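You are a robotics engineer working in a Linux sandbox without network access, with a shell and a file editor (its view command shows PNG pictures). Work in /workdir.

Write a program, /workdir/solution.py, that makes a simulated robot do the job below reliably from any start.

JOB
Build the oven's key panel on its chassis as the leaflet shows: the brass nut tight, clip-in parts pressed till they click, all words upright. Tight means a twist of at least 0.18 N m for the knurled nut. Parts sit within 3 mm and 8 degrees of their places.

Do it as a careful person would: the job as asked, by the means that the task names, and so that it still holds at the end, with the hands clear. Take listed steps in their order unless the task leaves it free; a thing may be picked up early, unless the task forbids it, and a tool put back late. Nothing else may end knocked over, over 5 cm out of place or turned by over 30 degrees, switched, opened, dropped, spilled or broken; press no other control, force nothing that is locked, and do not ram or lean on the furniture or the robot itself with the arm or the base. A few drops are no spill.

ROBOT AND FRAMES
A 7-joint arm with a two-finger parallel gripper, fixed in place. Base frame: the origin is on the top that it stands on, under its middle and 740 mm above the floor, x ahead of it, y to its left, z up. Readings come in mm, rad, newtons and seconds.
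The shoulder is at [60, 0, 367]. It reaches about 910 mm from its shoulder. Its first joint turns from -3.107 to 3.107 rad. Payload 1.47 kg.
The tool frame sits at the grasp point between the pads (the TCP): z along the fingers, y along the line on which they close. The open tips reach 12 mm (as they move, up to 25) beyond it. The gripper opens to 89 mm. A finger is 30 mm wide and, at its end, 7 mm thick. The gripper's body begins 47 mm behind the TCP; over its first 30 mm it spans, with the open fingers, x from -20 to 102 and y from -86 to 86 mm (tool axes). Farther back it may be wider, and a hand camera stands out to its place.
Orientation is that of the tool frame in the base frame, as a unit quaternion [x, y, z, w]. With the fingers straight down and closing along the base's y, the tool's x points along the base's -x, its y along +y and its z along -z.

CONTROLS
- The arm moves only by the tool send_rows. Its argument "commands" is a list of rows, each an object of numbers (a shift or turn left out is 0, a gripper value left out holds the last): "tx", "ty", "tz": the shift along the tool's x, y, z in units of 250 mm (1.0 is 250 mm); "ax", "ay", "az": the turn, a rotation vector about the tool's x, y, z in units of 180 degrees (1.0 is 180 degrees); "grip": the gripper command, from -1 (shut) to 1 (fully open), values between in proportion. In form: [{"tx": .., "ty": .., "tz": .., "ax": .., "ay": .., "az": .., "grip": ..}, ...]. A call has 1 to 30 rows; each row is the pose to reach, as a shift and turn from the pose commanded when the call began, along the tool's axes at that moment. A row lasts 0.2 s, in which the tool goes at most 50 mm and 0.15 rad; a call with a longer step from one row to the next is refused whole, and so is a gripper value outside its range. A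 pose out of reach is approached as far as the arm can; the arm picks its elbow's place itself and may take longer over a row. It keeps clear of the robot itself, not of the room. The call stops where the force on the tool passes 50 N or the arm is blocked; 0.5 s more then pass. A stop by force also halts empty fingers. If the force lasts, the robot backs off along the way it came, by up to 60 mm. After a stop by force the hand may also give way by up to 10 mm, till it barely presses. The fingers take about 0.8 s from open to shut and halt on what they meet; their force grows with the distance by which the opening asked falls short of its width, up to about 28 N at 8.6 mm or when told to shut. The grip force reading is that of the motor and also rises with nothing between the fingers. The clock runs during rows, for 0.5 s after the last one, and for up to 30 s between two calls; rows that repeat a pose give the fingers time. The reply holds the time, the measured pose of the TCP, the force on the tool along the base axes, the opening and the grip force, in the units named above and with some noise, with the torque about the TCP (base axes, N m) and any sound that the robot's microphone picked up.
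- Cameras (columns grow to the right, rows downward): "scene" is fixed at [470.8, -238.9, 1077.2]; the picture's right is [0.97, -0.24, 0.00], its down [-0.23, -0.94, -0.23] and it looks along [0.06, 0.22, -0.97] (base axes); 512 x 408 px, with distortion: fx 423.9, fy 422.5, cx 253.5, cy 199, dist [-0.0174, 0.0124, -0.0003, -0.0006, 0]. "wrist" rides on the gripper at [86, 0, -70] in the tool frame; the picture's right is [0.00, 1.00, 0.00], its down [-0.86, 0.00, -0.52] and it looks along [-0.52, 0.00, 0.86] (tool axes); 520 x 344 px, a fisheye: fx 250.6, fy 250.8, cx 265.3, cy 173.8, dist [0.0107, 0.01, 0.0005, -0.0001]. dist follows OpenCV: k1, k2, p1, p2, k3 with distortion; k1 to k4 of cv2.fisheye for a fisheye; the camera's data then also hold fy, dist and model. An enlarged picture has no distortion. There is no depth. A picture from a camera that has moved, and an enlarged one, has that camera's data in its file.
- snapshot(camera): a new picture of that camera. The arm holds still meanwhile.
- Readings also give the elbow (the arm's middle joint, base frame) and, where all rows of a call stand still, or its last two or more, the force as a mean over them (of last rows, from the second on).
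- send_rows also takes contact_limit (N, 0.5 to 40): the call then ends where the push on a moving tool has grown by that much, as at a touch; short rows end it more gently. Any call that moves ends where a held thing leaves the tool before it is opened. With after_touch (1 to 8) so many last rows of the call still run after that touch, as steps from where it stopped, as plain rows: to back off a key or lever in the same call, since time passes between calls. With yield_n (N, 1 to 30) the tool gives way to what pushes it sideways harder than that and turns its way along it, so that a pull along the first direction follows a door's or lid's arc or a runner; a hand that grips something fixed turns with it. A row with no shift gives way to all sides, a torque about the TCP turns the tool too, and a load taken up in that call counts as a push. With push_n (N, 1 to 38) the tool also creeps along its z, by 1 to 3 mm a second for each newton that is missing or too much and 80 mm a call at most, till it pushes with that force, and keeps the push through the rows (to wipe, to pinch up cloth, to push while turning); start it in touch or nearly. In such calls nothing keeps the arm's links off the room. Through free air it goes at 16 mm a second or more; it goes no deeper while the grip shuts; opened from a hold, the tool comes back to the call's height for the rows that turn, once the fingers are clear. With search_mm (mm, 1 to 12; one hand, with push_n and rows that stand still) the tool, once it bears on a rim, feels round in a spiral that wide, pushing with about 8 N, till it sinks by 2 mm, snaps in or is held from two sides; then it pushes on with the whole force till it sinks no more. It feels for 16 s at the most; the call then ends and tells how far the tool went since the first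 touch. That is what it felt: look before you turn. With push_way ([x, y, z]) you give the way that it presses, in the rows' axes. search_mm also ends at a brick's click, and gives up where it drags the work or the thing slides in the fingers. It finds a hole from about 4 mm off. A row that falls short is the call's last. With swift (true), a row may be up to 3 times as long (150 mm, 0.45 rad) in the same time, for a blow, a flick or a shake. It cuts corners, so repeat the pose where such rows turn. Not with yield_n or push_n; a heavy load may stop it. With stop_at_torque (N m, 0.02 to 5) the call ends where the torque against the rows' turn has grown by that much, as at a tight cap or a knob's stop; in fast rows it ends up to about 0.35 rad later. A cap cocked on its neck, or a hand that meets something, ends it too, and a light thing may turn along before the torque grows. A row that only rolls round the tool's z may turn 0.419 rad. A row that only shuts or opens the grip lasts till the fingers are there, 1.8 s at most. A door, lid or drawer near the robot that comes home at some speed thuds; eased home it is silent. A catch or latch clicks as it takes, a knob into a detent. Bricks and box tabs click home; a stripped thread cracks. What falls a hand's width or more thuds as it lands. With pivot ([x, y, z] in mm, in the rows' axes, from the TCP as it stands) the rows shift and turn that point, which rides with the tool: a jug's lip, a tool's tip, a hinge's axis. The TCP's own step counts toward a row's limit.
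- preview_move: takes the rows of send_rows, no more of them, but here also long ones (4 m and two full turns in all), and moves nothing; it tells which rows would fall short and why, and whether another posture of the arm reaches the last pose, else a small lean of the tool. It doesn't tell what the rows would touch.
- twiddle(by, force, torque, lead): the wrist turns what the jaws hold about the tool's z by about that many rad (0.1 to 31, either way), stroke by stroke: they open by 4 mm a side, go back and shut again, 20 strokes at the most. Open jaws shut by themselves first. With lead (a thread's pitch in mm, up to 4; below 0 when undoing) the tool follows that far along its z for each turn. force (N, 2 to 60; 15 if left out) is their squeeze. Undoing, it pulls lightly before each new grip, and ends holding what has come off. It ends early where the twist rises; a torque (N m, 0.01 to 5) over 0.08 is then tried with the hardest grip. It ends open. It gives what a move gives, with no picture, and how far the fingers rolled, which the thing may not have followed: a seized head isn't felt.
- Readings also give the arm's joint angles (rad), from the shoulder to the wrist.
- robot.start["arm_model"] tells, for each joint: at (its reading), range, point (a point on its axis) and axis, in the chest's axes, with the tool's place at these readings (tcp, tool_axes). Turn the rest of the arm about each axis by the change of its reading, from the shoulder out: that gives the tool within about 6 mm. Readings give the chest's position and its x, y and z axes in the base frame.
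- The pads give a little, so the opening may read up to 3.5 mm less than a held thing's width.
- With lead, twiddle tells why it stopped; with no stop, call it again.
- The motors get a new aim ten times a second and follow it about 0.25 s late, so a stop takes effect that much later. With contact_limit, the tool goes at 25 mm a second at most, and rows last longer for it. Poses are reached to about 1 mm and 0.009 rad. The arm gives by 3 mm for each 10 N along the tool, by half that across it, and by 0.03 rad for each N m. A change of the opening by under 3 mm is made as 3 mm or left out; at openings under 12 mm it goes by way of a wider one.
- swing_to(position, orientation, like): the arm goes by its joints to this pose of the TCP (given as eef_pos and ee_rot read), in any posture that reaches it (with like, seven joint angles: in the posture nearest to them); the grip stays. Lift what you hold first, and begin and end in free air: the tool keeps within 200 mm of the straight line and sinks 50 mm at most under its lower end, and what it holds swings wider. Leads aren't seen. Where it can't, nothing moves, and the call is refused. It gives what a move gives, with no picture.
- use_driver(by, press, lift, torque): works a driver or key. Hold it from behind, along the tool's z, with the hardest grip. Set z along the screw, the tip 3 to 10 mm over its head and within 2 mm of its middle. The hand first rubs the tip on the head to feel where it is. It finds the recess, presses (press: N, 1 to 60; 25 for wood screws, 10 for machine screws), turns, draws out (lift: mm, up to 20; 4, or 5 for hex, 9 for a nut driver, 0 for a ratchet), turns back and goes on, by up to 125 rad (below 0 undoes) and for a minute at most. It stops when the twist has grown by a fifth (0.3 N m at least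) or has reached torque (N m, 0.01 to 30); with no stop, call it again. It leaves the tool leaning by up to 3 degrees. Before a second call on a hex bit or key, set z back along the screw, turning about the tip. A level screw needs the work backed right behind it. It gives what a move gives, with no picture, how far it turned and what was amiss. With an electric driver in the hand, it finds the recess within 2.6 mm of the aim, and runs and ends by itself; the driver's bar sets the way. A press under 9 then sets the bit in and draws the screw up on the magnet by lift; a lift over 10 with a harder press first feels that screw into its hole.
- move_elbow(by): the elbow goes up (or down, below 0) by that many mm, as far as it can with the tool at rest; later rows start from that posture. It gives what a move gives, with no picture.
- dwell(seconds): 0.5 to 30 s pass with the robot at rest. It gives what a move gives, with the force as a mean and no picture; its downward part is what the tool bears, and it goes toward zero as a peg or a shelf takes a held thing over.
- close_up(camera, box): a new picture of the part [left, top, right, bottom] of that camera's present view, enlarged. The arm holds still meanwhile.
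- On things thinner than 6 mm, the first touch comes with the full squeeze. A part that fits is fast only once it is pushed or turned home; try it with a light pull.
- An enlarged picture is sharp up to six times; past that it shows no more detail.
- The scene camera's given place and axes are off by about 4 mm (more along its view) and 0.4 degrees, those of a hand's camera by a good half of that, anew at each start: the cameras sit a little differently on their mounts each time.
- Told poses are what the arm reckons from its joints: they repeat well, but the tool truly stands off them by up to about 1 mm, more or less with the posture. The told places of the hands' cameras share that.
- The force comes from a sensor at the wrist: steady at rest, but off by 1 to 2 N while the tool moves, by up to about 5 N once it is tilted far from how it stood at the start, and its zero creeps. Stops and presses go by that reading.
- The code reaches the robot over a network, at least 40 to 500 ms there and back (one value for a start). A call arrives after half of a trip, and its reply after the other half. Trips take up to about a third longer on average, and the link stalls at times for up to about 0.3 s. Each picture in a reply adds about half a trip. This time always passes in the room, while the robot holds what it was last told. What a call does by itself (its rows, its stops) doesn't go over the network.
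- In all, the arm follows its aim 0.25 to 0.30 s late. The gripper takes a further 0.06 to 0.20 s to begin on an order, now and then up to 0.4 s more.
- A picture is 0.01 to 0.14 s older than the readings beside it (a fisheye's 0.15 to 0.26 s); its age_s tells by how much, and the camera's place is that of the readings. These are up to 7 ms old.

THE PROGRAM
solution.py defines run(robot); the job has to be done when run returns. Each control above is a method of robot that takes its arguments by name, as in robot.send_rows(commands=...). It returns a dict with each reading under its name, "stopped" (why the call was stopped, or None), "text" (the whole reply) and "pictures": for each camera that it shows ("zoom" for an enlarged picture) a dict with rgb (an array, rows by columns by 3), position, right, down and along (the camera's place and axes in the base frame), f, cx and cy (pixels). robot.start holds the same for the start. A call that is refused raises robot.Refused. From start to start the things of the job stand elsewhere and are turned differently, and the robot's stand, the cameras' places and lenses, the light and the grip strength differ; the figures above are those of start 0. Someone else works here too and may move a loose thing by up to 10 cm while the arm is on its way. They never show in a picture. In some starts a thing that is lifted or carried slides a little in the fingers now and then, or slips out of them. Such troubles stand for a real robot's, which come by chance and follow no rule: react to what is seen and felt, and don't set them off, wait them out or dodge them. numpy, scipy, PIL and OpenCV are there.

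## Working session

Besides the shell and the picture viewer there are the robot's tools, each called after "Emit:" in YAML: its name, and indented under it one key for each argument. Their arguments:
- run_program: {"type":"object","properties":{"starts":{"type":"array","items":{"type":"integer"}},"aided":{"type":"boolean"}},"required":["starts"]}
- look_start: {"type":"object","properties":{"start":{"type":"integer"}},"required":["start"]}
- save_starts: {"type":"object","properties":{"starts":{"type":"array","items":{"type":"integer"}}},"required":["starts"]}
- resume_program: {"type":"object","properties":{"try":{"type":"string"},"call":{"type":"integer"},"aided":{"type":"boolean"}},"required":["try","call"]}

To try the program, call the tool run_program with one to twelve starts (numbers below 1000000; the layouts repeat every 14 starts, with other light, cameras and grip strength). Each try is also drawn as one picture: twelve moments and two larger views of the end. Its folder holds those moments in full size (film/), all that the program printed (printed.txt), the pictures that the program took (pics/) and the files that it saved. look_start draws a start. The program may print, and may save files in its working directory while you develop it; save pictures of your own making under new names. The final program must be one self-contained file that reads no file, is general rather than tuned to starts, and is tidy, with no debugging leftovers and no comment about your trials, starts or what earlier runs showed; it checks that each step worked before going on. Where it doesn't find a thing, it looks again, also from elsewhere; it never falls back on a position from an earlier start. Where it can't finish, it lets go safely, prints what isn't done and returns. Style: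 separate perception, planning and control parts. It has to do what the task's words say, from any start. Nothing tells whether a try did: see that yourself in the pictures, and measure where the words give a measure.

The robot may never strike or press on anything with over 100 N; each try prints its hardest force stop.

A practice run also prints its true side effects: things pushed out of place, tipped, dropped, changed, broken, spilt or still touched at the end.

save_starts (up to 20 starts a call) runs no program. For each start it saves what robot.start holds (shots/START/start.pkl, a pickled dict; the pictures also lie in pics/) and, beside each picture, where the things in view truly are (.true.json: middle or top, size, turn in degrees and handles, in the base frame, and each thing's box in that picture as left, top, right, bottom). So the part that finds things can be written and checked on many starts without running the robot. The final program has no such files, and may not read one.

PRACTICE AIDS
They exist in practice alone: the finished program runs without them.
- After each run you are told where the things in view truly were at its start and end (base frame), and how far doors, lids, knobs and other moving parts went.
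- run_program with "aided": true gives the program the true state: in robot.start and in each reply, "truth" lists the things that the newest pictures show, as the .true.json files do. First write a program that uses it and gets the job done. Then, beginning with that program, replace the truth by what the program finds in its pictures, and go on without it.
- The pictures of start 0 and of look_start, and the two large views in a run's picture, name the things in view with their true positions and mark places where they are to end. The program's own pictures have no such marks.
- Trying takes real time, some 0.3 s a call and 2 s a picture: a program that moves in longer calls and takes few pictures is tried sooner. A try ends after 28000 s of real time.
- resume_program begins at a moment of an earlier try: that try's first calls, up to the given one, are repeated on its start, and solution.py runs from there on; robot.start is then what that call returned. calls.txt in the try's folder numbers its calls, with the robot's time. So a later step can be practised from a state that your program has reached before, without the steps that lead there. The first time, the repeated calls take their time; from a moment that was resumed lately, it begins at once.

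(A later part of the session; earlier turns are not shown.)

```bash
cd /workdir && cat src/30_view.py src/32_fit.py src/34_find.py
```

```text
# =============================================================================
# Perception: pictures and the fitting of shapes to them
# =============================================================================

def grain_of(image, blur):
    """Where an image has edges and how they run: (cos, sin) of twice the normal's angle, spread by blur."""
    dx, dy = (cv2.Sobel(image, cv2.CV_32F, order, 1 - order, scale=0.125) for order in (1, 0))
    grain = np.dstack([(dx * dx - dy * dy).sum(2), 2 * (dx * dy).sum(2)])
    power = np.linalg.norm(grain, axis=2, keepdims=True)
    grain *= np.sqrt(power) / (power + 0.01) / (np.sqrt(power) + 0.25)
    return cv2.GaussianBlur(grain, (0, 0), blur) * max(1.0, 0.6 * blur)


class View:
    """A picture with its camera's pose in the base frame, and the fingers that are in it as (shape, pose) pairs."""

    def __init__(self, picture, correction=np.eye(4), hand=()):
        self.rgb = np.asarray(picture["rgb"], np.float32)
        self.told = np.eye(4)
        self.told[:3, :3] = Rotation.from_matrix(np.c_[picture["right"], picture["down"], picture["along"]]).as_matrix()
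        self.told[:3, 3] = picture["position"]
        self.pose = self.told @ correction
        self.focal = np.array([picture["f"], picture.get("fy", picture["f"])], float)
        self.centre = np.array([picture["cx"], picture["cy"]], float)
        self.model, self.dist = picture.get("model"), picture.get("dist")
        self.size = np.array(self.rgb.shape[1::-1])
        self.shade = np.sqrt(self.rgb + 12.0)
        self.hand, self.grain_cache = list(hand), {}

    def grain(self, blur):
        if blur not in self.grain_cache:
            self.grain_cache[blur] = grain_of(cv2.GaussianBlur(self.shade, (0, 0), 0.8), blur)
        return self.grain_cache[blur]

    def pixels(self, points):
        """Pixels of points given in the camera's frame."""
        xy, depth = points[..., :2], points[..., 2:]
        if self.model == "fisheye":
            radius = np.maximum(np.linalg.norm(xy, axis=-1, keepdims=True), 1e-9)
            angle = np.arctan2(radius, depth)
            xy = xy / radius * angle * (1 + sum(k * angle ** (2 * i + 2) for i, k in enumerate(self.dist)))
        else:
            xy = xy / np.maximum(depth, 1e-3)
            if self.model == "radial":
                square = np.minimum((xy ** 2).sum(-1, keepdims=True), 1.0)
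                xy = xy * (1 + self.dist[0] * square + self.dist[1] * square ** 2)
        return xy * self.focal + self.centre

    def project(self, points):
        return self.pixels(apply(inverse(self.pose), points))

    def pixels_per_mm(self, point):
        return self.focal[0] / max(apply(inverse(self.pose), point)[2], 1.0)

    def shows(self, pixels, border=4):
        return ((pixels > border) & (pixels < self.size - 1 - border)).all(-1)

    def sample(self, pixels, image=None):
        image = self.rgb if image is None else image
        grid = np.asarray(pixels, np.float32).reshape(-1, pixels.shape[-2], 2)
        values = cv2.remap(image, grid, None, cv2.INTER_LINEAR, borderMode=cv2.BORDER_REPLICATE)
        return values.reshape(pixels.shape[:-1] + image.shape[2:])

    def flat(self, plane, xs, ys, image=None):
        """The picture as it falls on the plane z = 0 of a pose, with a row for each y, and where it has pixels."""
        x, y = np.meshgrid(xs, ys)
        pixels = self.project(apply(plane, np.dstack([x, y, 0 * x])))
        return self.sample(pixels, image), self.shows(pixels, 1)

    def edge_pixels(self, edges, in_camera):
        """Middles, half spans and outward normals of edge pieces in the picture."""
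        middle = self.pixels(apply(in_camera, edges.points))
        span = self.pixels(apply(in_camera, edges.points + edges.span)) - middle
        normal = unit(span[:, ::-1] * (1, -1))
        outward = self.pixels(apply(in_camera, edges.points + 0.3 * edges.out)) - middle
        return middle, span, normal * np.where((normal * outward).sum(1) < 0, -1.0, 1.0)[:, None]


class Matches:
    """For each edge piece, the few steps in colour that the picture shows across it."""

    def __init__(self, view, edges, in_camera, reach):
        self.view, self.edges = view, edges
        self.middle, span, self.normal = view.edge_pixels(edges, in_camera)
        across = np.arange(-np.ceil(reach) - 3, np.ceil(reach) + 3.1, 0.5)
        grid = (self.middle[:, None, None] + np.linspace(-1, 1, 7)[None, :, None, None] * span[:, None, None]
                + across[None, None, :, None] * self.normal[:, None, None])
        slope = ndimage.gaussian_filter1d(view.sample(grid, view.shade).mean(1), 1.8, axis=1, order=1) * 2
        strength = np.linalg.norm(slope, axis=2)
        strength *= slope.sum(2) * edges.tone[:, None] <= 0
        before, here, after = strength[:, :-2], strength[:, 1:-1], strength[:, 2:]
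        peak = (here > before) & (here >= after) & (np.abs(across[1:-1]) <= reach)
        place = across[1:-1] + 0.25 * (after - before) / np.maximum(2 * here - before - after, 1e-6)
        best = np.argsort(-here * peak, axis=1)[:, :3]
        self.offset = np.take_along_axis(place, best, 1)
        self.strength = np.take_along_axis(here * peak, best, 1)

    def misses(self, in_camera, points=None):
        """How far each piece lies from where it was sought, along its normal, in pixels."""
        points = self.edges.points if points is None else points
        return ((self.view.pixels(apply(in_camera, points)) - self.middle) * self.normal).sum(1)


@dataclass
class Fit:
    pose: np.ndarray
    score: float     # share of the edges in sight that the picture bears out
    seen: float      # share of the edges facing the camera that are in sight


def edges_in_sight(shape, T, view, covers=(), margin=1.0):
    """The edges of a shape at pose T that the view shows, and their share; covers are (shape, pose) pairs."""
    edges = shape.seen_from(apply(inverse(T), view.pose[:3, 3]))
    points = apply(T, edges.points)
    keep = view.shows(view.project(points))
    for cover, place in [*covers, *view.hand]:
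        back = inverse(place)
        keep &= ~cover.hides(apply(back, points), apply(back, view.pose[:3, 3]), margin)
    return edges.pick(keep), edges.weight[keep].sum() / max(edges.weight.sum(), 1e-9)


def solve_edges(sights, place, slack, rounds):
    """Gauss-Newton on values that place(values, index) turns into a shape's pose in each camera.

    sights(values) gives (view, edges) pairs, slack is the prior's deviation for each value, and
    rounds lists (reach, spread) in pixels. Returns the values and the share of edges that agree.
    """
    slack = np.array(slack, float)
    values, score = np.zeros(len(slack)), 0.0
    for reach, spread in rounds:
        found = [(index, Matches(view, edges, place(values, index), reach))
                 for index, (view, edges) in enumerate(sights(values)) if len(edges.points) > 5]
        if not found:
            return values, 0.0
        misses = lambda v: np.concatenate([matches.misses(place(v, index)) for index, matches in found])
        start = misses(values)
        slopes = np.stack([(misses(values + step) - start) * 1e3 for step in np.diag(slack) * 1e-3], 1)
        offset = np.concatenate([matches.offset for _, matches in found])
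        strength = np.concatenate([matches.strength for _, matches in found])
        weight = np.concatenate([matches.edges.weight for _, matches in found])
        clear = strength ** 2 / (strength ** 2 + 0.15 ** 2)
        change, rows = np.zeros(len(slack)), np.arange(len(start))
        for _ in range(6):
            close = 1 / (1 + ((offset - (start + slopes @ change)[:, None]) / spread) ** 2) ** 2
            best = np.argmax(np.sqrt(strength) * clear * close, axis=1)
            trust = weight * (clear * close)[rows, best]
            normal = slopes.T @ (slopes * trust[:, None]) + np.eye(len(slack))
            change = np.linalg.solve(normal, slopes.T @ (trust * (offset[rows, best] - start)) - values / slack)
        values, score = values + change * slack, trust.sum() / weight.sum()
    return values, score


def refine(shape, views, guess, slack, covers=(), rounds=((8, 4), (5, 2), (3, 1.5))):
    """Fit a shape's pose; slack is how far it may shift along and turn about its own axes.

    Of several views each may be off a little, as the arm's told poses are.
    """
    at = lambda values: guess @ pose(values[:3], values[3:6])
    cameras, several = [inverse(view.pose) for view in views], len(views) > 1
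    off = lambda values, index: (*values[6 + 2 * index:8 + 2 * index], 0) if several else 0
    values, score = solve_edges(lambda v: [(view, edges_in_sight(shape, at(v), view, covers)[0]) for view in views],
                                lambda v, index: shifted(cameras[index] @ at(v), off(v, index)),
                                [*slack] + [0.25, 0.25] * len(views) * several, rounds)
    return Fit(at(values), score, max(edges_in_sight(shape, at(values), view, covers)[1] for view in views))


def agreements(shape, view, guess, shifts, blur, covers=()):
    """How well a shape's edges lie along the picture's, for each shift of a guessed pose; blur is in pixels."""
    camera = inverse(view.pose)
    edges, _ = edges_in_sight(shape, guess, view, covers)
    if len(edges.points) < 6:
        return np.zeros(len(shifts))
    edges = edges.pick(np.unique(np.linspace(0, len(edges.points) - 1, 90).astype(int)))
    x, y = view.edge_pixels(edges, camera @ guess)[2].T
    pixels = view.pixels(np.float32(apply(camera @ guess, edges.points)) + np.float32(shifts @ camera[:3, :3].T)[:, None])
    grain = view.sample(pixels, view.grain(blur))
    return np.maximum(grain[..., 0] * (x * x - y * y) + grain[..., 1] * 2 * x * y, 0) @ edges.weight / edges.weight.sum()


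def search(shape, view, guesses, shifts, blur, covers=(), count=1):
    """The best few of the guessed poses, each tried at all the shifts (base frame)."""
    scores = np.array([agreements(shape, view, guess, shifts, blur, covers) for guess in guesses])
    best = []
    while len(best) < count and (not best or scores.max() > 0):
        i, j = np.unravel_index(np.argmax(scores), scores.shape)
        best.append(shifted(guesses[i], shifts[j]))
        scores[:, np.linalg.norm(shifts - shifts[j], axis=1) < 4] = 0
    return best


def grid(reach, step, axes=((1, 0, 0), (0, 1, 0))):
    """Shifts that fill a disc in the plane of two axes."""
    line = np.arange(-np.floor(reach / step), np.floor(reach / step) + 1) * step
    flat = np.array(list(itertools.product(line, line)))
    return flat[np.linalg.norm(flat, axis=1) <= reach] @ np.array(axes, float)


def calibrate(shape, views, guess):
    """Where the hand camera truly sits and where the chassis is, from views taken at several headings."""
    slack = [3, 3, 3, 0.006, 0.006, 0.006, 10, 10, 0.02, 0.002, 0.002, 0.05] + [0.2, 0.2, 0.2] * len(views)
    mount = lambda v: pose(v[:3], v[3:6])
    at = lambda v: guess @ pose(v[6:9], v[9:12])
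    camera = lambda v, index: shifted(views[index].told @ mount(v), v[12 + 3 * index:15 + 3 * index])

    def sights(values):
        for index, view in enumerate(views):
            view.pose = camera(values, index)
            yield view, edges_in_sight(shape, at(values), view)[0]

    values, score = solve_edges(sights, lambda v, index: inverse(camera(v, index)) @ at(v), slack,
                                ((22, 14), (16, 8), (10, 4), (5, 2), (3, 1.5)))
    return mount(values), Fit(at(values), score, 1.0)


ON_TABLE = (4, 4, 0.5, 0.002, 0.002, 0.08)


def find_chassis(shape, view):
    """The chassis in a wide view, found by its dark plate between two strips of wood."""
    xs, ys = np.arange(250, 800, 3.0), np.arange(-520, 480, 3.0)
    flat, shown = view.flat(flat_pose(0, 0, 13), xs, ys)
    warmth = (flat[..., 0] - flat[..., 2]) / (flat.sum(2) + 60) * shown
    x, y = np.meshgrid(*[np.arange(-53, 54) * 3.0] * 2)
    best = []
    for yaw in np.radians(np.arange(-90, 90, 5)):
        across, along = np.abs(x * np.cos(yaw) + y * np.sin(yaw)), np.abs(y * np.cos(yaw) - x * np.sin(yaw))
        strips = (across > 50) & (across < 69) & (along < 138)
        others = (across < 85) & (along < 152) & ~strips
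        match = cv2.filter2D(warmth, -1, strips / strips.sum() - others / others.sum())
        row, column = np.unravel_index(np.argmax(match), match.shape)
        best.append((match[row, column], xs[column], ys[row], yaw))
    _, x, y, yaw = max(best)
    fits = []
    for flip in (0, np.pi):
        guesses = [flat_pose(x, y, PLATE_HEIGHT, yaw + flip + turn) for turn in np.radians(np.arange(-6, 7, 1.5))]
        for guess in search(shape, view, guesses, grid(80, 2.0), 1.0, count=4):
            fits.append(refine(shape, [view], guess, ON_TABLE, rounds=((3, 2), (2, 1))))
    best = max(fits, key=lambda fit: fit.score * fit.seen)
    return Fit(flat_pose(*best.pose[:2, 3], PLATE_HEIGHT, yaw_of(best.pose)), best.score, best.seen)


def find_sheet(sheet, view, chassis, covers):
    """The leaflet or the key card, which lean back on the table behind the chassis."""
    shape, middle, reach, angle = sheet
    x, y, _ = apply(chassis, (*middle, 0))
    turns = yaw_of(chassis) + np.radians(np.arange(-angle, angle + 1, 3))
    rough = search(shape, view, [flat_pose(x, y, 0, turn) @ SHEET_LEAN for turn in turns], grid(reach, 6), 2.5, covers, 6)
    fits = []
    for guess in rough:
        guesses = [flat_pose(*guess[:3, 3], yaw_of(guess) + turn) @ SHEET_LEAN for turn in np.radians(np.arange(-3, 4))]
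        guess = search(shape, view, guesses, grid(10, 2), 1.0, covers)[0]
        fits.append(refine(shape, [view], guess, (3, 2, 2, 0.02, 0.02, 0.01), covers, ((3, 2), (2, 1.5))))
    return max(fits, key=lambda fit: fit.score * min(2 * fit.seen, 1))


def silhouette(view, shape, place, grow=0.0):
    """The pixels that a shape's solids cover."""
    mask = np.zeros(view.rgb.shape[:2], np.uint8)
    camera = inverse(view.pose) @ place
    for low, high in shape.boxes:
        points = apply(camera, list(itertools.product(*np.linspace(low - grow, high + grow, 7).T)))
        points = points[points[:, 2] > 0.2 * np.linalg.norm(points, axis=1)]
        if len(points) > 2:
            cv2.fillConvexPoly(mask, cv2.convexHull(view.pixels(points).astype(np.int32)), 1)
    return mask


def table_colour(view, chassis):
    """The table's colour beside the chassis."""
    flat, shown = view.flat(chassis @ pose((0, 0, -PLATE_HEIGHT)), np.arange(85, 300, 3.0), np.arange(-130, 130, 3.0))
    return np.median(flat[shown], axis=0)


def table_edge(view, chassis):
    """Where the table ends in front of the chassis, as a y of the chassis' frame."""
    ys = np.arange(-420.0, -145.0)
    flat, shown = view.flat(chassis @ pose((0, 0, -PLATE_HEIGHT)), np.arange(-100, 200, 4.0), ys, view.shade)
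    steps = np.linalg.norm(ndimage.gaussian_filter1d(flat, 2.0, axis=0, order=1), axis=2) * shown
    return ys[np.argmax(np.median(steps, axis=1))]


def colour_misses(part, colours, table, steps):
    """How far colours are from a part's own, given that light and glare vary."""
    seen, best = colours / table, np.inf
    glare = np.linspace(0, 2, steps).reshape((-1,) + (1,) * seen.ndim)
    for gain in np.geomspace(0.35, 2.6, steps):
        miss = np.minimum(np.hypot(gain * np.array(part.colour), glare), 250 / table) - seen
        miss = 2.5 * np.linalg.norm(miss, axis=-1) / (seen.mean(-1) + 0.5) + 0.18 * glare[..., 0]
        best = np.minimum(best, miss.min(0) + 0.25 * np.log(gain) ** 2)
    return best


def surface_miss(part, view, place, table):
    """How unlike the part the picture is where it is posed: in colour, and for a spring in the glint of its coils."""
    pixels = view.project(apply(place, part.body.outline(-1.9, part.body.deck - 0.5, 1.5)))
    pixels = pixels[view.shows(pixels)]
    if len(pixels) < 6:
        return 0.5
    miss = 0.6 * max(float(colour_misses(part, np.median(view.sample(pixels), axis=0), table, 32)) - 0.12, 0)
    if part.body.coiled:
        scale, grey = view.pixels_per_mm(place[:3, 3]), view.shade.mean(2)
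        detail = cv2.GaussianBlur(grey, (0, 0), max(0.25 * scale, 0.7)) - cv2.GaussianBlur(grey, (0, 0), 0.8 * scale)
        inside = np.concatenate([part.body.outline(grow, z) for grow in (-3.5, -2, -0.7) for z in (4.5, 9, 13)])
        miss += 0.3 * (0.7 - min(np.percentile(np.abs(view.sample(view.project(apply(place, inside)), detail)), 30) / 0.12, 1))
    return miss


def mark_match(mark, view, place, height):
    """How well a mark at some height on a part matches the picture as it is posed, and turned by half a turn."""
    rows, columns = mark.shape
    xs, ys = ((np.arange(count + 8) - (count + 7) / 2) / MARK_SCALE for count in (columns, rows))
    flat = view.flat(place @ pose(height * UP), xs, ys)[0].mean(2)
    flat -= cv2.GaussianBlur(flat, (0, 0), 3 * MARK_SCALE)
    mark = cv2.GaussianBlur(mark, (0, 0), 0.3 * MARK_SCALE)
    mark -= cv2.GaussianBlur(mark, (0, 0), 3 * MARK_SCALE)
    contrast = flat[6:-6, 6:-6].std()
    return [cv2.matchTemplate(np.ascontiguousarray(image), mark, cv2.TM_CCOEFF_NORMED).max() * contrast / np.hypot(contrast, 2.0)
            for image in (flat, flat[::-1, ::-1])]


@dataclass
class Sighting:
    part: Part
    pose: np.ndarray
    quality: float    # about 0.7 for a good sight of the right part, under 0.35 for a wrong one
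    legible: bool     # its print, if it has one, was read

    @property
    def sure(self):
        return self.legible and self.quality > 0.45


def judge(part, view, fit, table):
    """Whether a fitted shape is this part, with its pose turned the way its print reads."""
    quality = fit.score * min(1.0, fit.seen / 0.8) - surface_miss(part, view, fit.pose, table)
    if part.mark is None:
        return Sighting(part, fit.pose, quality, True)
    upright, turned = mark_match(part.mark, view, fit.pose, part.body.size[2])
    legible = max(upright, turned) > 0.58 and (abs(upright - turned) > 0.15 or not part.worded)
    place = fit.pose @ flat_pose(0, 0, 0, np.pi) if legible and part.worded and turned > upright else fit.pose
    return Sighting(part, place, quality + 0.3 * (min(max(upright, turned), 0.7) - 0.6), legible)


def disc(radius):
    return cv2.getStructuringElement(cv2.MORPH_ELLIPSE, (2 * radius + 1,) * 2)


def things_on_table(view, xs, ys, table, covers):
    """A map of what differs from the table, less the known things."""
    plane = flat_pose(0, 0, 8)
    known = sum(silhouette(view, shape, place, 1.0) for shape, place in covers + view.hand).astype(np.float32)
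    flat, shown = view.flat(plane, xs, ys, cv2.GaussianBlur(view.rgb, (0, 0), 1.0))
    known = (view.flat(plane, xs, ys, known)[0] > 0) | ~shown
    sharp = np.linalg.norm(view.flat(plane, xs, ys, view.grain(0.5))[0], axis=2)
    light = (flat / table).mean(2)
    tint = np.linalg.norm(flat / table - light[..., None], axis=2) / (light + 0.1)
    bare = (tint < 0.12) & (light > 0.55) & (sharp < 0.25)
    things = cv2.morphologyEx((~bare & ~known).astype(np.uint8), cv2.MORPH_CLOSE, disc(2))
    holes, _ = ndimage.label(things == 0)
    things[np.bincount(holes.ravel())[holes] < 2000] = 1
    return cv2.morphologyEx(things * ~known, cv2.MORPH_OPEN, disc(2))


def find_parts(view, parts, scene, covers, region):
    """All that the view shows of these parts, standing on the table within a region (x0, y0, x1, y1)."""
    xs, ys, table = np.arange(region[0], region[2], 1.0), np.arange(region[1], region[3], 1.0), scene.table
    things = things_on_table(view, xs, ys, table, covers)
    on_table = scene.from_edge(np.dstack([*np.meshgrid(xs, ys), np.zeros(things.shape)])) > 6
    sightings = []
    for body in sorted({part.body for part in parts}, key=lambda body: -body.size[0] * body.size[1]):
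        room = (cv2.distanceTransform(things, cv2.DIST_L2, 5) > 0.3 * body.size[1]) & on_table
        labels, count = ndimage.label(room)
        step = 1 if body.size[0] < 15 else 2
        turns = [0.0] if body.round else np.arange(0, np.pi, min(5.0 / body.size[0], 0.2))
        for label in range(1, count + 1):
            rows, columns = np.nonzero(labels[::step, ::step] == label)
            if not 0 < len(rows) < 8000:
                continue
            spots = np.c_[xs[::step][columns], ys[::step][rows], 0 * rows]
            middle = spots.mean(0)
            guesses = [flat_pose(*middle, turn) for turn in turns]
            for guess in search(body.shape, view, guesses, spots - middle, step, covers, 2 + len(rows) * step ** 2 // 500):
                fit = refine(body.shape, [view], guess, ON_TABLE, covers, ((4, 2), (3, 1.5), (2, 1)))
                seen = [judge(part, view, fit, table) for part in parts if part.body is body]
                sightings += [sighting for sighting in seen if sighting.quality > 0.25]
                if max(sighting.quality for sighting in seen) > (0.52 if body.size[0] > 30 else 0.65):
                    outline = apply(fit.pose, body.outline(-1.0))[:, :2] - region[:2]
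                    cv2.fillConvexPoly(things, cv2.convexHull(outline.astype(np.int32)), 0)
    return sightings


def overlap(body, place, other, its_place):
    """Whether two standing bodies claim the same piece of table."""
    def reaches_into(a, A, b, B):
        local = apply(inverse(B) @ A, np.r_[a.outline(-3.0), [(0, 0, 0)]])[:, :2]
        half = np.array(b.size[:2]) / 2
        return (np.linalg.norm(local, axis=1) < half[0] if b.round else (np.abs(local) < half).all(1)).any()
    return reaches_into(body, place, other, its_place) or reaches_into(other, its_place, body, place)


def assign(sightings):
    """One sighting for each part, the surest first; a small thing inside a large one is part of that."""
    rank = lambda sighting: sighting.quality + 0.1 * np.log(sighting.part.body.size[0] / 20) + 0.1 * sighting.legible
    chosen = {}
    for new in sorted(sightings, key=rank, reverse=True):
        if new.part not in chosen and not any(overlap(new.part.body, new.pose, old.part.body, old.pose) for old in chosen.values()):
            chosen[new.part] = new
    return chosen
```

```bash
cd /workdir && cat src/36_track.py src/38_fallen.py src/39_scene.py; cat dev/hooks.py; cat tr.sh; cat dev/sum.sh
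```

```text
def track(shape, view, guess, reach, turns, slack, covers, axes=((1, 0, 0), (0, 1, 0))):
    """Fit a shape that lies within reach of a guess, in the plane of two axes and with one of a few turns."""
    scale = view.pixels_per_mm(guess[:3, 3])
    step = max(reach / 9, 1.5 / scale)
    guesses = [guess @ pose(turn=turn) for turn in turns]
    rounds = ((max(4, 1.2 * step * scale), 3), (4, 2), (3, 1.5))
    fits = [refine(shape, [view], start, slack, covers, rounds)
            for start in search(shape, view, guesses, grid(reach, step, axes), round(0.7 * step * scale), covers, 2)]
    return max(fits, key=lambda fit: fit.score)


def sight_standing(kin, view, guess, table, covers):
    """A closer sight of what stands upright at the guessed pose, which is one of a few parts of the same build."""
    body = kin[0].body
    turns = [(0, 0, 0)] if body.round else [(0, 0, turn) for turn in np.radians(np.arange(-9, 10, 3))]
    fit = track(body.shape, view, guess, 10, turns, (2, 2, 0.2, 0.002, 0.002, 0.05), covers)
    fit.pose = flat_pose(*fit.pose[:2, 3], guess[2, 3], yaw_of(fit.pose))
    return max((judge(part, view, fit, table) for part in kin), key=lambda sighting: sighting.quality)


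def has_slid(body, place, before, after):
    """Whether a held body has moved in the fingers between two views of the hand camera; its place is that in the first."""
    hand = before.hand[0]
    eye, middle, across = before.pose[:3, 3], apply(place, (0, 0, body.size[2] / 2)), hand[1][:3, 1]
    plane, along = pose(middle), unit(middle - eye)
    plane[:3, :3] = np.c_[across, np.cross(along, across), along]
    xs, ys = (np.arange(-half, half, 0.2) for half in (body.size[1] / 2 + 1, (body.size[0] + body.size[2]) / 2 + 8))
    beyond = 2 * apply(plane, [(x, y, 0) for y in ys for x in xs]) - eye
    covered = lambda shape, T, margin: shape.hides(apply(inverse(T), beyond), apply(inverse(T), eye), margin)
    rows, columns = np.nonzero((covered(body.solid, place, 0.5) & ~covered(*hand, 0.8)).reshape(len(ys), len(xs)))
    steps = []
    for view in (before, after):
        flat = view.flat(view.pose @ inverse(before.pose) @ plane, xs, ys, view.shade)[0]
        slope = np.linalg.norm(ndimage.gaussian_filter(flat, (1.2, 2.5, 0), order=(1, 0, 0)), axis=2)
        steps.append(slope / (slope + 0.08))
    shifts = np.arange(-40, 41)
    likeness = np.array([np.corrcoef(steps[0][rows, columns], steps[1][np.clip(rows + by, 0, len(ys) - 1), columns])[0, 1]
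                         for by in shifts])
    return likeness[np.abs(shifts) <= 2].max() < max(likeness.max() - 0.08, 0.12)


def strangeness(part, view, point, table):
    """For each pixel, from 0 to 1, how unlike the part's surface it is."""
    scale = view.pixels_per_mm(point)
    if part.body.coiled:
        grey = view.shade.mean(2)
        detail = cv2.GaussianBlur(grey, (0, 0), max(0.25 * scale, 0.7)) - cv2.GaussianBlur(grey, (0, 0), 0.8 * scale)
        glint = cv2.morphologyEx(np.abs(detail), cv2.MORPH_CLOSE, disc(round(0.7 * scale)))
        return 1 - np.clip(cv2.morphologyEx(glint, cv2.MORPH_OPEN, disc(round(2.5 * scale))) / 0.35, 0, 1)
    small = cv2.resize(view.rgb, None, fx=0.5, fy=0.5, interpolation=cv2.INTER_AREA)
    miss = np.clip((colour_misses(part, small, table, 12) - 0.1) / 0.35, 0, 1)
    return cv2.resize(np.float32(miss), tuple(view.size))


def directions(step, turn):
    """Unit vectors about a step apart, over the azimuths up to a turn; the axes are among them."""
    for polar in np.linspace(0, np.pi, 2 * round(np.pi / 2 / step) + 1):
        count = max(4 * round(turn * np.sin(polar) / step / 4), 1)
        yield from (heading(turn * k / count) * np.sin(polar) + UP * np.cos(polar) for k in range(count))


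@lru_cache(maxsize=None)
def outlooks(body, count=44):
    """Directions in a body's frame, and for each its edges as seen from there: points, spans, outward normals, shares."""
    towards, tables = np.array(list(directions(0.26, 2 * np.pi))), []
    for toward in towards:
        edges = body.shape.seen_from(body.centre + 220 * unit(toward + 0.01))
        share = np.cumsum(edges.weight * np.linalg.norm(edges.span, axis=1))
        edges = edges.pick(np.searchsorted(share, share[-1] * (np.arange(count) + 0.5) / count))
        rim = edges.outline & ~body.solid.hides(edges.points + 1.5 * edges.out - 100 * toward, body.centre + 1e4 * toward)
        tables.append(np.c_[edges.points - body.centre, edges.span, edges.out, rim / max(rim.sum(), 1)])
    return towards, np.array(tables)


@lru_cache(maxsize=None)
def turns_of(body):
    """Rotations spread over all the ways in which a body can lie."""
    spin = 2 * np.pi / max(24, 2 * round(max(body.size) / 4))
    tilts = [turn_between(up, UP) for up in directions(0.26, 0.0 if body.round else np.pi)]
    return np.array([(pose(turn=(0, 0, yaw)) @ tilt)[:3, :3] for tilt in tilts for yaw in np.arange(0, 2 * np.pi, spin)])


def lookalikes(body, view, strange, centres, step, bins=12):
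    """How like the body a view is for each of its turns and about each of some nearby centres: (scores, column of each centre)."""
    middle, eye = centres.mean(0), view.pose[:3, 3]
    distance, plane = np.linalg.norm(eye - middle), shifted(turn_between(UP, unit(eye - middle)), middle)
    cells = lambda points: np.round(points[..., :2] * distance / (distance - points[..., 2:]) / step).astype(int)
    spots, columns = np.unique(cells(apply(inverse(plane), centres)), axis=0, return_inverse=True)
    half = int(0.62 * np.linalg.norm(body.size) / step) + 3
    line = np.arange(-np.abs(spots).max() - half, np.abs(spots).max() + half + 0.6, 0.5) * step
    flat, shown = view.flat(plane, line, line, cv2.GaussianBlur(np.dstack([view.shade, strange]), (0, 0), 0.2 * step * view.pixels_per_mm(middle)))
    grain = grain_of(flat[..., :3], 1.3) * shown[..., None]
    layers = [np.maximum(grain @ np.float32([np.cos(twice), np.sin(twice)]), 0) for twice in np.arange(bins) * 2 * np.pi / bins]
    layers = np.dstack(layers + [np.where(shown, flat[..., 3], 0.7)])[::2, ::2]
    turns, (towards, tables) = plane[:3, :3].T @ turns_of(body), outlooks(body)
    table = tables[np.argmax(turns[:, 2] @ towards.T, axis=1)]
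    points, spans, outs = (table[..., k:k + 3] @ turns.transpose(0, 2, 1) for k in (0, 3, 6))
    normals = np.round(np.arctan2(spans[..., 0], -spans[..., 1]) / np.pi * bins).astype(int) % bins
    index = lambda points, layer: (cells(points) @ (1, len(layers))) * (bins + 1) + layer
    places = np.c_[index(points, normals), index(points + 1.3 * step * outs, bins), index(points - 1.3 * step * outs, bins)]
    weights = np.c_[np.full(normals.shape, 1 / normals.shape[1]), 0.3 * table[..., 9], -0.6 * table[..., 9]]
    used, places = np.unique(places, return_inverse=True)
    templates = sparse.csr_matrix((np.float32(weights.ravel()), places.ravel(), np.arange(len(turns) + 1) * weights.shape[1]))
    origins = ((spots + np.abs(spots).max() + half) @ (1, len(layers))) * (bins + 1)
    return templates @ np.float32(layers).ravel()[used[:, None] + origins], columns.ravel()


def glimpses(part, views, point, reach, scene, each=5):
    """Poses in which a part may lie near a point, each with how well all the views bear it out."""
    body, turns, tile = part.body, turns_of(part.body), 52
    step, strange = max(1.3, max(body.size) / 26), [strangeness(part, view, point, scene.table) for view in views]
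    if body.round:
        heights = body.size[0] / 2 * np.hypot(turns[:, 2, 0], turns[:, 2, 1]) + body.size[2] / 2 * np.abs(turns[:, 2, 2])
    else:
        heights = np.abs(turns[:, 2]) @ body.size / 2
    level = np.abs(turns[:, 2]).max(1) > 0.999
    line = np.arange(-tile / 2, tile / 2, step)
    for middle in point * (1, 1, 0) + grid(reach + 0.3 * tile, tile):
        centres = middle + np.array(list(itertools.product(line, line, np.arange(heights.min(), 62, step))))
        gaps = clearance(scene.things(part), centres[:, None], 0.0, reach=60.0, floor=False)
        centres = centres[(gaps > 1.5) & (np.minimum(gaps, centres[:, 2]) < heights.max() + step)]
        if len(centres) < 9:
            continue
        seen = [lookalikes(body, view, image, centres, step) for view, image in zip(views, strange)]
        likely = np.argsort(-sum(scores.max(0)[columns] for scores, columns in seen))[:400]
        joint = sum(scores[:, columns[likely]] for scores, columns in seen) / len(views)
        lift = centres[likely, 2] - heights[:, None]
        joint += 0.04 * (level[:, None] & (np.abs(lift) < step)) - (lift < -step)
        for _ in range(each):
            row, column = np.unravel_index(np.argmax(joint), joint.shape)
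            place = pose(centres[likely[column]], Rotation.from_matrix(turns[row]).as_rotvec()) @ pose(-body.centre)
            yield joint[row, column], place
            alike = np.einsum("nij,ij->n", turns, turns[row]) > 1 + 2 * np.cos(0.3)
            joint[np.ix_(alike, np.linalg.norm(centres[likely] - centres[likely[column]], axis=1) < 2.1 * step)] = -1


def weigh(part, views, fit, scene, covers):
    """A sighting from a fit to several views: edges, colour and print count for it, a clash with other things against it."""
    body, place = part.body, fit.pose
    inner = apply(place, np.r_[body.outline(-1.0, body.deck - 1), body.outline(-0.25 * body.size[1], body.size[2] / 3)])
    clash = np.mean(clearance(scene.things(part), inner[:, None], 0.0, floor=False) < -0.8) + np.mean(inner[:, 2] < -0.8)
    quality = fit.score * min(1.0, fit.seen / 0.7) - np.median([surface_miss(part, view, place, scene.table) for view in views])
    quality += 0.03 * place[2, 2] - 1.5 * clash * (scene.over_seat(part, place) is None)
    if body.hollow:
        upturned = place @ body.flip if place[2, 2] > 0 else place
        bore = np.median([mark_match(hole_mark(7.5), view, upturned, body.hollow)[0] for view in views])
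        quality -= max(place[2, 2] * (bore - 0.45), 0)
    if part.mark is None:
        return Sighting(part, place, quality, True)
    top, matches = apply(place, [2 * body.centre]), []
    for view in views:
        eye = view.pose[:3, 3]
        hidden = any(shape.hides(apply(inverse(T), top), apply(inverse(T), eye), 0.5)[0] for shape, T in covers)
        if unit(eye - top[0]) @ place[:3, 2] > 0.3 and not hidden:
            upright, turned = mark_match(part.mark, view, place, body.size[2])
            matches.append(upright - max(turned - upright, 0) if part.worded else upright)
    best = max(matches, default=0.45)
    return Sighting(part, place, quality + 0.5 * (min(best, 0.8) - 0.5), best > 0.58)


def find_fallen(part, views, point, reach, scene):
    """The likeliest pose of a part that lies any way round near a point."""
    body, things = part.body, scene.things(part)
    slack = (3, 3, 3, 0.15, 0.15, 0.002 if body.round else 0.15)
    rough = sorted(glimpses(part, views, point, reach, scene), key=lambda pair: -pair[0])
    wide = max(5, round(0.06 * max(body.size) * views[0].pixels_per_mm(point)))

    def settle(place, rounds):
        near = [(shape, T) for shape, T in things if shape.gap(apply(inverse(T) @ place, [body.centre]))[0] < 70]
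        return weigh(part, views, refine(body.shape, views, place, slack, near, rounds), scene, near)

    quality = lambda sighting: sighting.quality
    guesses = [place for _, place in rough[:16]]
    if np.linalg.norm((scene.seat(part)[:3, 3] - point)[:2]) < reach:
        guesses += [shifted(scene.seat(part), lift * UP) for lift in np.arange(0, body.entry, 3.0)]
    found = [settle(place, ((wide, wide / 2), (4, 2), (3, 1.5))) for place in guesses]
    quarters = (0, 2) if body.round else (0, 1, 2, 3)
    for sighting in sorted(found, key=quality)[-2:]:
        for quarter, half in itertools.product(quarters, (0, 1) if part.worded else (0,)):
            found.append(settle(sighting.pose @ body.rolled((quarter * np.pi / 2, 0, 0)) @ body.rolled((0, 0, half * np.pi)),
                                ((6, 3), (4, 2), (3, 1.5))))
    best = max(found, key=quality)
    nudges = [pose(sign * 3 * axis) for axis in np.eye(3) for sign in (-1, 1)]
    nudges += [body.rolled(sign * 0.12 * axis) for axis in np.eye(3)[:2] for sign in (-1, 1)]
    best = max([best] + [settle(best.pose @ nudge, ((5, 2.5), (3, 1.5), (3, 1.5))) for nudge in nudges], key=quality)
    place, lying = body.tidied(best.pose), body.on_face(best.pose)
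    rests = np.abs(apply(place, body.corners()) - apply(lying, body.corners()))[:, 2].max() < 2.8
    return Sighting(part, lying if rests else place, best.quality, best.legible)


@dataclass
class Scene:
    """What is known of the bench."""
    chassis: np.ndarray
    table: np.ndarray                              # its colour
    edge: float                                    # its front edge, as a y of the chassis' frame
    fixtures: list                                 # (shape, pose) of what is never moved
    loose: dict = field(default_factory=dict)      # poses of the parts on the table
    fitted: list = field(default_factory=list)     # the parts on the chassis

    def things(self, but=None, fixtures=True):
        parts = {**self.loose, **{part: self.seat(part) for part in self.fitted}}
        return ([(CHASSIS, self.chassis)] + self.fixtures * fixtures
                + [(part.body.solid, place) for part, place in parts.items() if part is not but])

    def from_edge(self, points):
        """How far points lie inside the table's front edge."""
        return apply(inverse(self.chassis), points)[..., 1] - self.edge

    def assembly(self):
        """The chassis and the parts on it as one shape."""
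        shape = Shape().add(CHASSIS, (0, 0, 0))
        for part in self.fitted:
            shape.add(part.body.shape, part.seat)
        return shape

    def seat(self, part):
        return self.chassis @ flat_pose(*part.seat, part.turn)

    def over_seat(self, part, place):
        """How far a part at a pose is above its home, if it is over its place and the right way round; else None."""
        body, offset = part.body, inverse(self.seat(part)) @ part.body.tidied(place)
        turn = 0.0 if body.round else wrap(yaw_of(offset), np.pi * (1 + part.worded))
        x, y, z = apply(offset, body.centre) - body.centre
        return z if offset[2, 2] > 0.98 and abs(turn) < 0.12 and np.hypot(x, y) < 2.8 and z > -2.5 else None

    def in_guides(self, part):
        """Whether a loose part is on its place and needs a push at the most."""
        height = self.over_seat(part, self.loose[part])
        return height is not None and height < (part.body.guided + 0.5 if part.joint == "clip" else 2.0)

    def mark_fitted(self, part):
        del self.loose[part]
        self.fitted.append(part)

# ---- dev hooks ----
import pickle,time,sys,functools
np.set_printoptions(precision=2,suppress=True,linewidth=200)
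_tr=open('trace.txt','w')
def say(*a): print(*a,file=_tr,flush=True)
_print=print
def print(*a,**k):
    _print(*a,**k)
    if 'file' not in k: say('!!',*a)
LOG=[]; VERB=[True]; NCALL=[0]; START=[None]; CUR={}
_SKIP=('time','eef_pos','ee_rot','wrist_force','ft_torque','opening','grasp_force','joint angles','elbow','chest position','chest axes',"joints allow a turn about the tool's z of",'mean force','truth')
def _where():
    f=sys._getframe(2); names=[]; part=None
    while f:
        n=f.f_code.co_name
        if n not in('call','_logged','move','look','w','advance','searches','<module>','run','build','fit','_run') and f.f_globals is globals():
            names.append(n)
            if part is None and isinstance(f.f_locals.get('part'),Part) and n not in('<listcomp>',): part=f.f_locals['part']
        f=f.f_back
    return '/'.join(names[:2][::-1]),part
_call=Arm.call
def _logged(self,control,**a):
    NCALL[0]+=1; tag,part=_where()
    try: r=_call(self,control,**a)
    except Setback as e:
        say('%3d REFUSED %s %s'%(NCALL[0],tag,e)); raise
    if r.get('pictures'):
        p=list(r['pictures'].values())[0]
        LOG.append(dict(n=NCALL[0],pic=p,tool=self.tool,o=self.opening,truth=r.get('truth'),corr=self.correction.copy(),tag=tag+' '+(part.name if part else '')))
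        if 'scene' in CUR and CUR['scene']: s=CUR['scene']; LOG[-1].update(chassis=s.chassis,loose={p.name:T for p,T in s.loose.items()},fitted=[p.name for p in s.fitted],table=s.table,edge=s.edge,fix=[T for _,T in s.fixtures])
        say('%3d %s #%d %s'%(NCALL[0],control,len(LOG)-1,LOG[-1]['tag']))
    elif 'eef_pos' in r:
        extra=[l[:200] for l in r['text'].split('\n') if l.split(':')[0] not in _SKIP and 'changed by as much as was asked' not in l]
        say('%3d %-9s %s t=%.1f p=%s F=%s T=%s o=%.1f g=%.0f %s%s'%(NCALL[0],control,tag,r['time'],r['eef_pos'],r['wrist_force'],r['ft_torque'],r['opening'],r['grasp_force'],'STOP ' if r['stopped'] else '',extra or ''))
    return r
Arm.call=_logged
def after(owner,name,note):
    f=getattr(owner,name) if owner else globals()[name]
    @functools.wraps(f)
    def w(*a,**k):
        r=f(*a,**k); note(r,*a); return r
    setattr(owner,name,w) if owner else globals().__setitem__(name,w)
def before(owner,name,note):
    f=getattr(owner,name)
    @functools.wraps(f)
    def w(*a,**k):
        note(*a); return f(*a,**k)
    setattr(owner,name,w)
def _caller(): 
    f=sys._getframe(3)
    return f.f_code.co_name,f.f_locals
after(None,'sight_standing',lambda r,kin,view,guess,*a: say('  sight',kin[0].name,'' if r.part is kin[0] else 'IS '+r.part.name,'q %.2f'%r.quality,r.legible,r.pose[:2,3]-guess[:2,3],'%.1f'%np.degrees(wrap(yaw_of(r.pose)-yaw_of(guess))),'at',r.pose[:3,3]))
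after(None,'has_slid',lambda r,*a: r and say('  SLID'))
def _refined(r,shape,views,guess,*a):
    name,loc=_caller()
    if name=='line_up': say('  base %.2f %.2f'%(r.score,r.seen),(r.pose@inverse(guess)@loc['seat']-loc['seat'])[:3,3])
    if name in('confirm','is_home'): say('  done %.2f %.2f'%(r.score,r.seen),(r.pose-guess)[:3,3],np.degrees(turn_of(inverse(guess)@r.pose)))
after(None,'refine',_refined)
before(Fitter,'close_on',lambda f,part,g: say('grasp',part.name,'direct',g.direct,'cost %.1f'%g.cost,'open',g.opening,g.joints))
def _pressed(r,arm,force=None):
    f=CUR.get('fitter')
    if f and f.grasp and 'part' in CUR: say('  >> %s'%('press %d'%force if np.ndim(force)==0 else 'touch'),(arm.tool@inverse(f.grasp.hold))[:3,3]-f.scene.seat(CUR['part'])[:3,3],arm.force,arm.heard)
after(Arm,'press',_pressed); after(Arm,'feel',_pressed)
def _fit(f,part):
    CUR.update(fitter=f,part=part); s=f.scene; k=len(s.fitted)
    pickle.dump(dict(chassis=s.chassis,table=s.table,fix=[T for _,T in s.fixtures],loose={p.name:T for p,T in s.loose.items()},fitted=[p.name for p in s.fitted],corr=f.arm.correction,start=START[0],n=NCALL[0]),open('state%d.pkl'%k,'wb')); say('== state',k,part.name,'call',NCALL[0])
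before(Fitter,'fit',_fit)
def _bench(r,sv): CUR['scene']=sv.scene; say('corr',sv.arm.correction[:3,3],np.degrees(turn_of(sv.arm.correction)),'chassis',sv.scene.chassis[:3,3],np.degrees(turn_of(sv.scene.chassis)))
after(Surveyor,'find_bench',_bench)
after(Surveyor,'survey',lambda r,sv,*a: say('survey: missing',[p.name for p in sv.parts if p not in sv.scene.loose and p not in sv.scene.fitted]))
after(Surveyor,'look_for',lambda r,sv,part,*a: say('look_for',part.name,sv.scene.loose[part][:3,3],'up',sv.scene.loose[part][2,:3],r))
def _hunted(r,part,views,point,reach,scene):
    LOG[-1].update(hunt=dict(part=part.name,n=len(views),point=point,reach=reach,pose=r.pose,q=r.quality))
    say('  hunt',part.name,len(views),'at',point,'q %.2f'%r.quality,r.legible,'centre',apply(r.pose,part.body.centre),'up',r.pose[2,:3])
after(None,'find_fallen',_hunted)
after(Planner,'carry',lambda r,pl,part,g,j,s,goal: say('  carry',None if r is None else (len(r),'%.0f mm'%np.linalg.norm(np.diff(r[:,:2,3],axis=0),axis=1).sum(),'top %.0f'%(r@inverse(g.hold))[:,2,3].max()),j))
def dump():
    for e in LOG:
        p=e['pic']
        if 'rgb' in p: e['pic']=dict({k:v for k,v in p.items() if k!='rgb'},png=cv2.imencode('.png',np.asarray(p['rgb']))[1])
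    pickle.dump(LOG,open('log.pkl','wb'))
def restore(robot,path):
    parts=leaflet_steps(); P={p.name:p for p in parts}
    d=pickle.load(open(path,'rb')); now=robot.start; robot.start=d['start']; START[0]=d['start']; arm=Arm(robot); arm.reading=now; arm.aim=arm.tool; arm.correction=d['corr']; NCALL[0]=d['n']
    sv=Surveyor(arm,parts); sv.scene=Scene(d['chassis'],d['table'],-224.0,list(zip([ROBOT_STAND]+[s[0] for s in SHEETS],d['fix'])),{P[k]:T for k,T in d['loose'].items()},[P[k] for k in d['fitted']]); sv.planner=Planner(arm.kinematics,sv.scene); CUR['scene']=sv.scene
    return arm,sv,P
_run=run
def run(robot):
    START[0]=dict(robot.start)
    try: experiment(robot) if 'experiment' in globals() else _run(robot)
    finally: dump()
#!/bin/bash
grep -v -E '^ *[0-9]+ (swing_to|send_rows|dwell|close_up|snapshot).*[0-9a-zA-Z] *$' /workdir/runs/$1/trace.txt | cut -c1-${2:-200}
#!/bin/bash
for d in /workdir/runs/$1_*; do echo -n "== ${d##*/}"; grep -E "^DROP|hunt |^look_for|^!!|^grasp.*False|^PRETEND" $d/trace.txt | grep -vE "close_up|swing_to|dwell|purpose" | sed -E 's/^DROP (.*) row ([0-9]+) of ([0-9]+) tip (.).* at .*/\n\1 \2\/\3 \4:/; s/^  hunt.* q (-?[0-9.]+) .*/ h\1/; s/^look_for.* (-?[0-9.]+) *\] (True|False)/ L(\1)/; s/^grasp.*/ G/; s/^!! (.*)/ [\1]/' | awk '{if($0=="")printf "\n"; else printf "%s",$0}' | cut -c1-${2:-330}; echo; done
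```

```bash
cd /workdir && ls runs | tail -20 && dev/sum.sh 022 260 && grep -n "OPEN" runs/022_start43/trace.txt | head -60
```

```text
020_start45
020_start48
020_start51
020_start53
021_start42
021_start44
021_start45
021_start46
021_start48
021_start51
021_start53
021_start54
022_start43
022_start45
022_start46
022_start47
022_start49
022_start50
022_start53
022_start55
== 022_start43
scale ring 17/23 F: h0.71 L(1.) G
right spring 9/10 F: h0.89 L(1.)PRETEND G h0.61 L(-0.) G h0.78 L(1.) [knurled nut: it did not come tight] h0.65 L(1.) G h0.76 L(1.) [knurled nut: it does not take the thread this way up] G h0.68 L(-0.) G [knurled nut: the arm found no way there] [knurled nut: 
timer knob 18/27 T: h0.76 L(1.)

== 022_start45
scale ring 9/14 F: h0.53 L(0.) G h0.70 L(1.) G
left spring 4/10 F: h0.75 L(1.) [left spring: it is not where it was seen] L(1.) G [right spring: it is not where it was seen] L(1.)
right spring 7/12 F: h0.86 L(1.) [right spring: no way to take it was found] h0.85 L(1.) [right spring: no way to take it was found] h0.86 L(1.) [right spring: no way to take it was found] h0.83 L(1.) [right spring: no way to take it was found] h0.82 L(1.) [ri
OPEN key 19/20 F: h1.01 L(1.)
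timer knob 20/23 F: h0.32 h0.24 h0.51 L(-1.) G h0.60 L(-0.) G h0.72 L(1.)

== 022_start46
scale ring 12/23 F: h0.74 L(1.) G
left spring 17/29 F: h0.83 L(1.)
right spring 9/14 F: h0.84 L(0.) G h0.87 L(1.)
knurled nut 9/16 F: h0.77 L(1.) [OPEN key: it is not where it was seen] L(1.)
OPEN key 18/29 F: h1.10 L(1.)
timer knob 8/11 T: h0.77 h0.72 L(1.)

== 022_start47
scale ring 15/26 F: h0.71 L(1.)
left spring 7/8 F: h0.89 L(1.) G
right spring 6/15 F: h0.78 L(1.)
knurled nut 8/15 F: h0.74 L(1.) G
OPEN key 23/30 F: h1.00 L(-0.) G h1.06 L(1.) G
timer knob 15/17 F: h0.63 L(0.83) G h0.74 L(1.)

== 022_start49
scale ring 10/14 F: h0.76 h0.78 L(1.)
left spring 13/23 F: h0.79 L(1.)
right spring 12/16 F: h0.87 L(1.) [right spring: no way to take it was found] h0.88 L(1.) G h0.85 L(1.)
knurled nut 14/17 F: h0.73 L(1.) G h0.79 L(1.) G
OPEN key 12/17 F: h1.06 L(1.) G
timer knob 7/12 T: h0.34 h0.29 h0.13 h0.12 h0.29 h0.29 h0.34 h0.28 h0.33 h0.29 h0.12 h0.30 h0.31 h0.30 h0.32 h0.32 h0.27 [IMPASSE the timer knob was not found]

== 022_start50 G
scale ring 13/14 F: h0.61 L(1.) G
left spring 11/15 F: h0.73 L(0.) [left spring: no way to take it was found] h0.74 L(-0.) [left spring: no way to take it was found] h0.68 L(1.) [left spring: it is not where it was seen] L(1.) [left spring: it is not where it was seen] L(1.) [left spring: it i
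right spring 29/30 F: h0.91 L(1.)
knurled nut 20/28 F: h0.79 L(1.)
timer knob 9/10 F: h0.60 L(1.)

== 022_start53 G
scale ring 16/34 F: h0.79 L(1.) G
left spring 13/24 F: h0.85 L(1.)
right spring 12/19 F: h0.87 L(1.)PRETEND G h0.71 L(-0.) G h0.78 L(1.) [knurled nut: it does not take the thread this way up] G h0.70 L(-0.) G h0.78 L(1.)
OPEN key 8/17 F: h1.05 L(1.)
timer knob 5/10 F: h0.61 h0.60 L(-1.) G h0.60 L(0.) G h0.77 L(1.)

== 022_start55
scale ring 5/13 F: h0.74 L(0.96) G h0.75 L(1.)
left spring 9/14 F: h0.80 L(1.) G
right spring 7/14 F: h0.79 L(1.) G
knurled nut 13/19 F: h0.76 L(1.) G
OPEN key 6/13 F: h1.05 L(1.)
timer knob 3/9 F: h0.29 h0.11 h0.57 L(-0.85) G h0.64 L(-0.) G h0.75 L(1.)

1009:== state 3 OPEN key call 894
1013:898 close_up #78 take/sight OPEN key
1014:  sight OPEN key  q -0.15 False [-1.21 -9.1 ] 0.1 at [230.27  87.61   0.  ]
1015:!! OPEN key: it is not where it was seen
1020:903 close_up #79 scan_round/scan OPEN key
1021:look_for OPEN key [219.77 152.74  -0.01] up [-0.  0.  1.] True
1025:907 close_up #80 take/sight OPEN key
1026:  sight OPEN key  q 0.73 True [-0.1  -2.71] 0.3 at [219.68 150.04  -0.01]
1027:grasp OPEN key direct False cost 8.5 open 36 [ 0.7  -0.1   0.    2.91  0.12  0.54  0.2 ]
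1030:!! OPEN key: the jaws did not get it
1035:914 close_up #81 look_for/hunt OPEN key
1038:917 close_up #82 look_for/hunt OPEN key
1041:920 close_up #83 look_for/hunt OPEN key
1044:923 close_up #84 look_for/hunt OPEN key
1045:  hunt OPEN key 4 at [219.68 150.04  18.  ] q 0.96 True centre [220.18 150.58   9.  ] up [-0. -0.  1.]
1046:look_for OPEN key [220.18 150.58   0.  ] up [-0. -0.  1.] True
1050:927 close_up #85 take/sight OPEN key
1051:  sight OPEN key  q 0.59 True [1.3  0.19] -0.1 at [221.48 150.77   0.  ]
1052:grasp OPEN key direct False cost 9.0 open 32 [-0.15  0.28  1.1   2.66  2.5  -0.43 -2.  ]
1055:!! OPEN key: the jaws did not get it
1060:934 close_up #86 look_for/hunt OPEN key
1063:937 close_up #87 look_for/hunt OPEN key
1066:940 close_up #88 look_for/hunt OPEN key
1069:943 close_up #89 look_for/hunt OPEN key
1070:  hunt OPEN key 4 at [221.48 150.77  18.  ] q 0.99 True centre [219.59 151.61   9.  ] up [ 0. -0.  1.]
1071:look_for OPEN key [219.59 151.61   0.  ] up [ 0. -0.  1.] True
1076:948 close_up #90 take/sight OPEN key
1077:  sight OPEN key  q 0.72 True [0.06 0.29] -0.2 at [219.66 151.9    0.  ]
1078:grasp OPEN key direct False cost 10.5 open 36 [-0.13  0.88  0.95  2.15  2.5  -0.97  0.92]
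1081:!! OPEN key: the jaws did not get it
1086:955 close_up #91 look_for/hunt OPEN key
1089:958 close_up #92 look_for/hunt OPEN key
1092:961 close_up #93 look_for/hunt OPEN key
1095:964 close_up #94 look_for/hunt OPEN key
1096:  hunt OPEN key 4 at [219.66 151.9   18.  ] q 1.01 True centre [219.62 151.49   9.  ] up [-0. -0.  1.]
1097:look_for OPEN key [219.62 151.49   0.  ] up [-0. -0.  1.] True
1101:968 close_up #95 take/sight OPEN key
1102:  sight OPEN key  q 0.78 True [-0.02  0.43] -0.2 at [219.61 151.91   0.  ]
1103:grasp OPEN key direct False cost 12.1 open 36 [-0.15  0.66  0.7   2.24 -0.25  1.19 -2.71]
1106:!! OPEN key: the jaws did not get it
1111:975 close_up #96 look_for/hunt OPEN key
1114:978 close_up #97 look_for/hunt OPEN key
1117:981 close_up #98 look_for/hunt OPEN key
1120:984 close_up #99 look_for/hunt OPEN key
1121:  hunt OPEN key 4 at [219.61 151.91  18.  ] q 1.03 True centre [219.46 151.72   9.  ] up [-0.  0.  1.]
1122:look_for OPEN key [219.46 151.72   0.  ] up [-0.  0.  1.] True
1126:988 close_up #100 take/sight OPEN key
1127:  sight OPEN key  q 0.59 True [-0.72 -0.27] -0.0 at [218.74 151.46   0.  ]
1128:grasp OPEN key direct False cost 11.4 open 44.955656463595844 [0.59 0.04 0.   2.78 0.27 0.65 0.25]
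1131:!! OPEN key: the jaws did not get it
1136:995 close_up #101 look_for/hunt OPEN key
1139:998 close_up #102 look_for/hunt OPEN key
1142:1001 close_up #103 look_for/hunt OPEN key
1145:1004 close_up #104 look_for/hunt OPEN key
1146:  hunt OPEN key 4 at [218.74 151.46  18.  ] q 1.03 True centre [219.51 151.63   9.  ] up [0. 0. 1.]
1147:look_for OPEN key [219.51 151.63   0.  ] up [0. 0. 1.] True
1151:1008 close_up #105 take/sight OPEN key
1152:  sight OPEN key  q 0.85 True [-0.03  0.16] 0.0 at [219.48 151.79   0.  ]
1153:grasp OPEN key direct False cost 14.2 open 37.46607657167524 [ 0.69  0.34  0.    2.41  0.08  1.01 -2.92]
1156:!! OPEN key: the jaws did not get it
```

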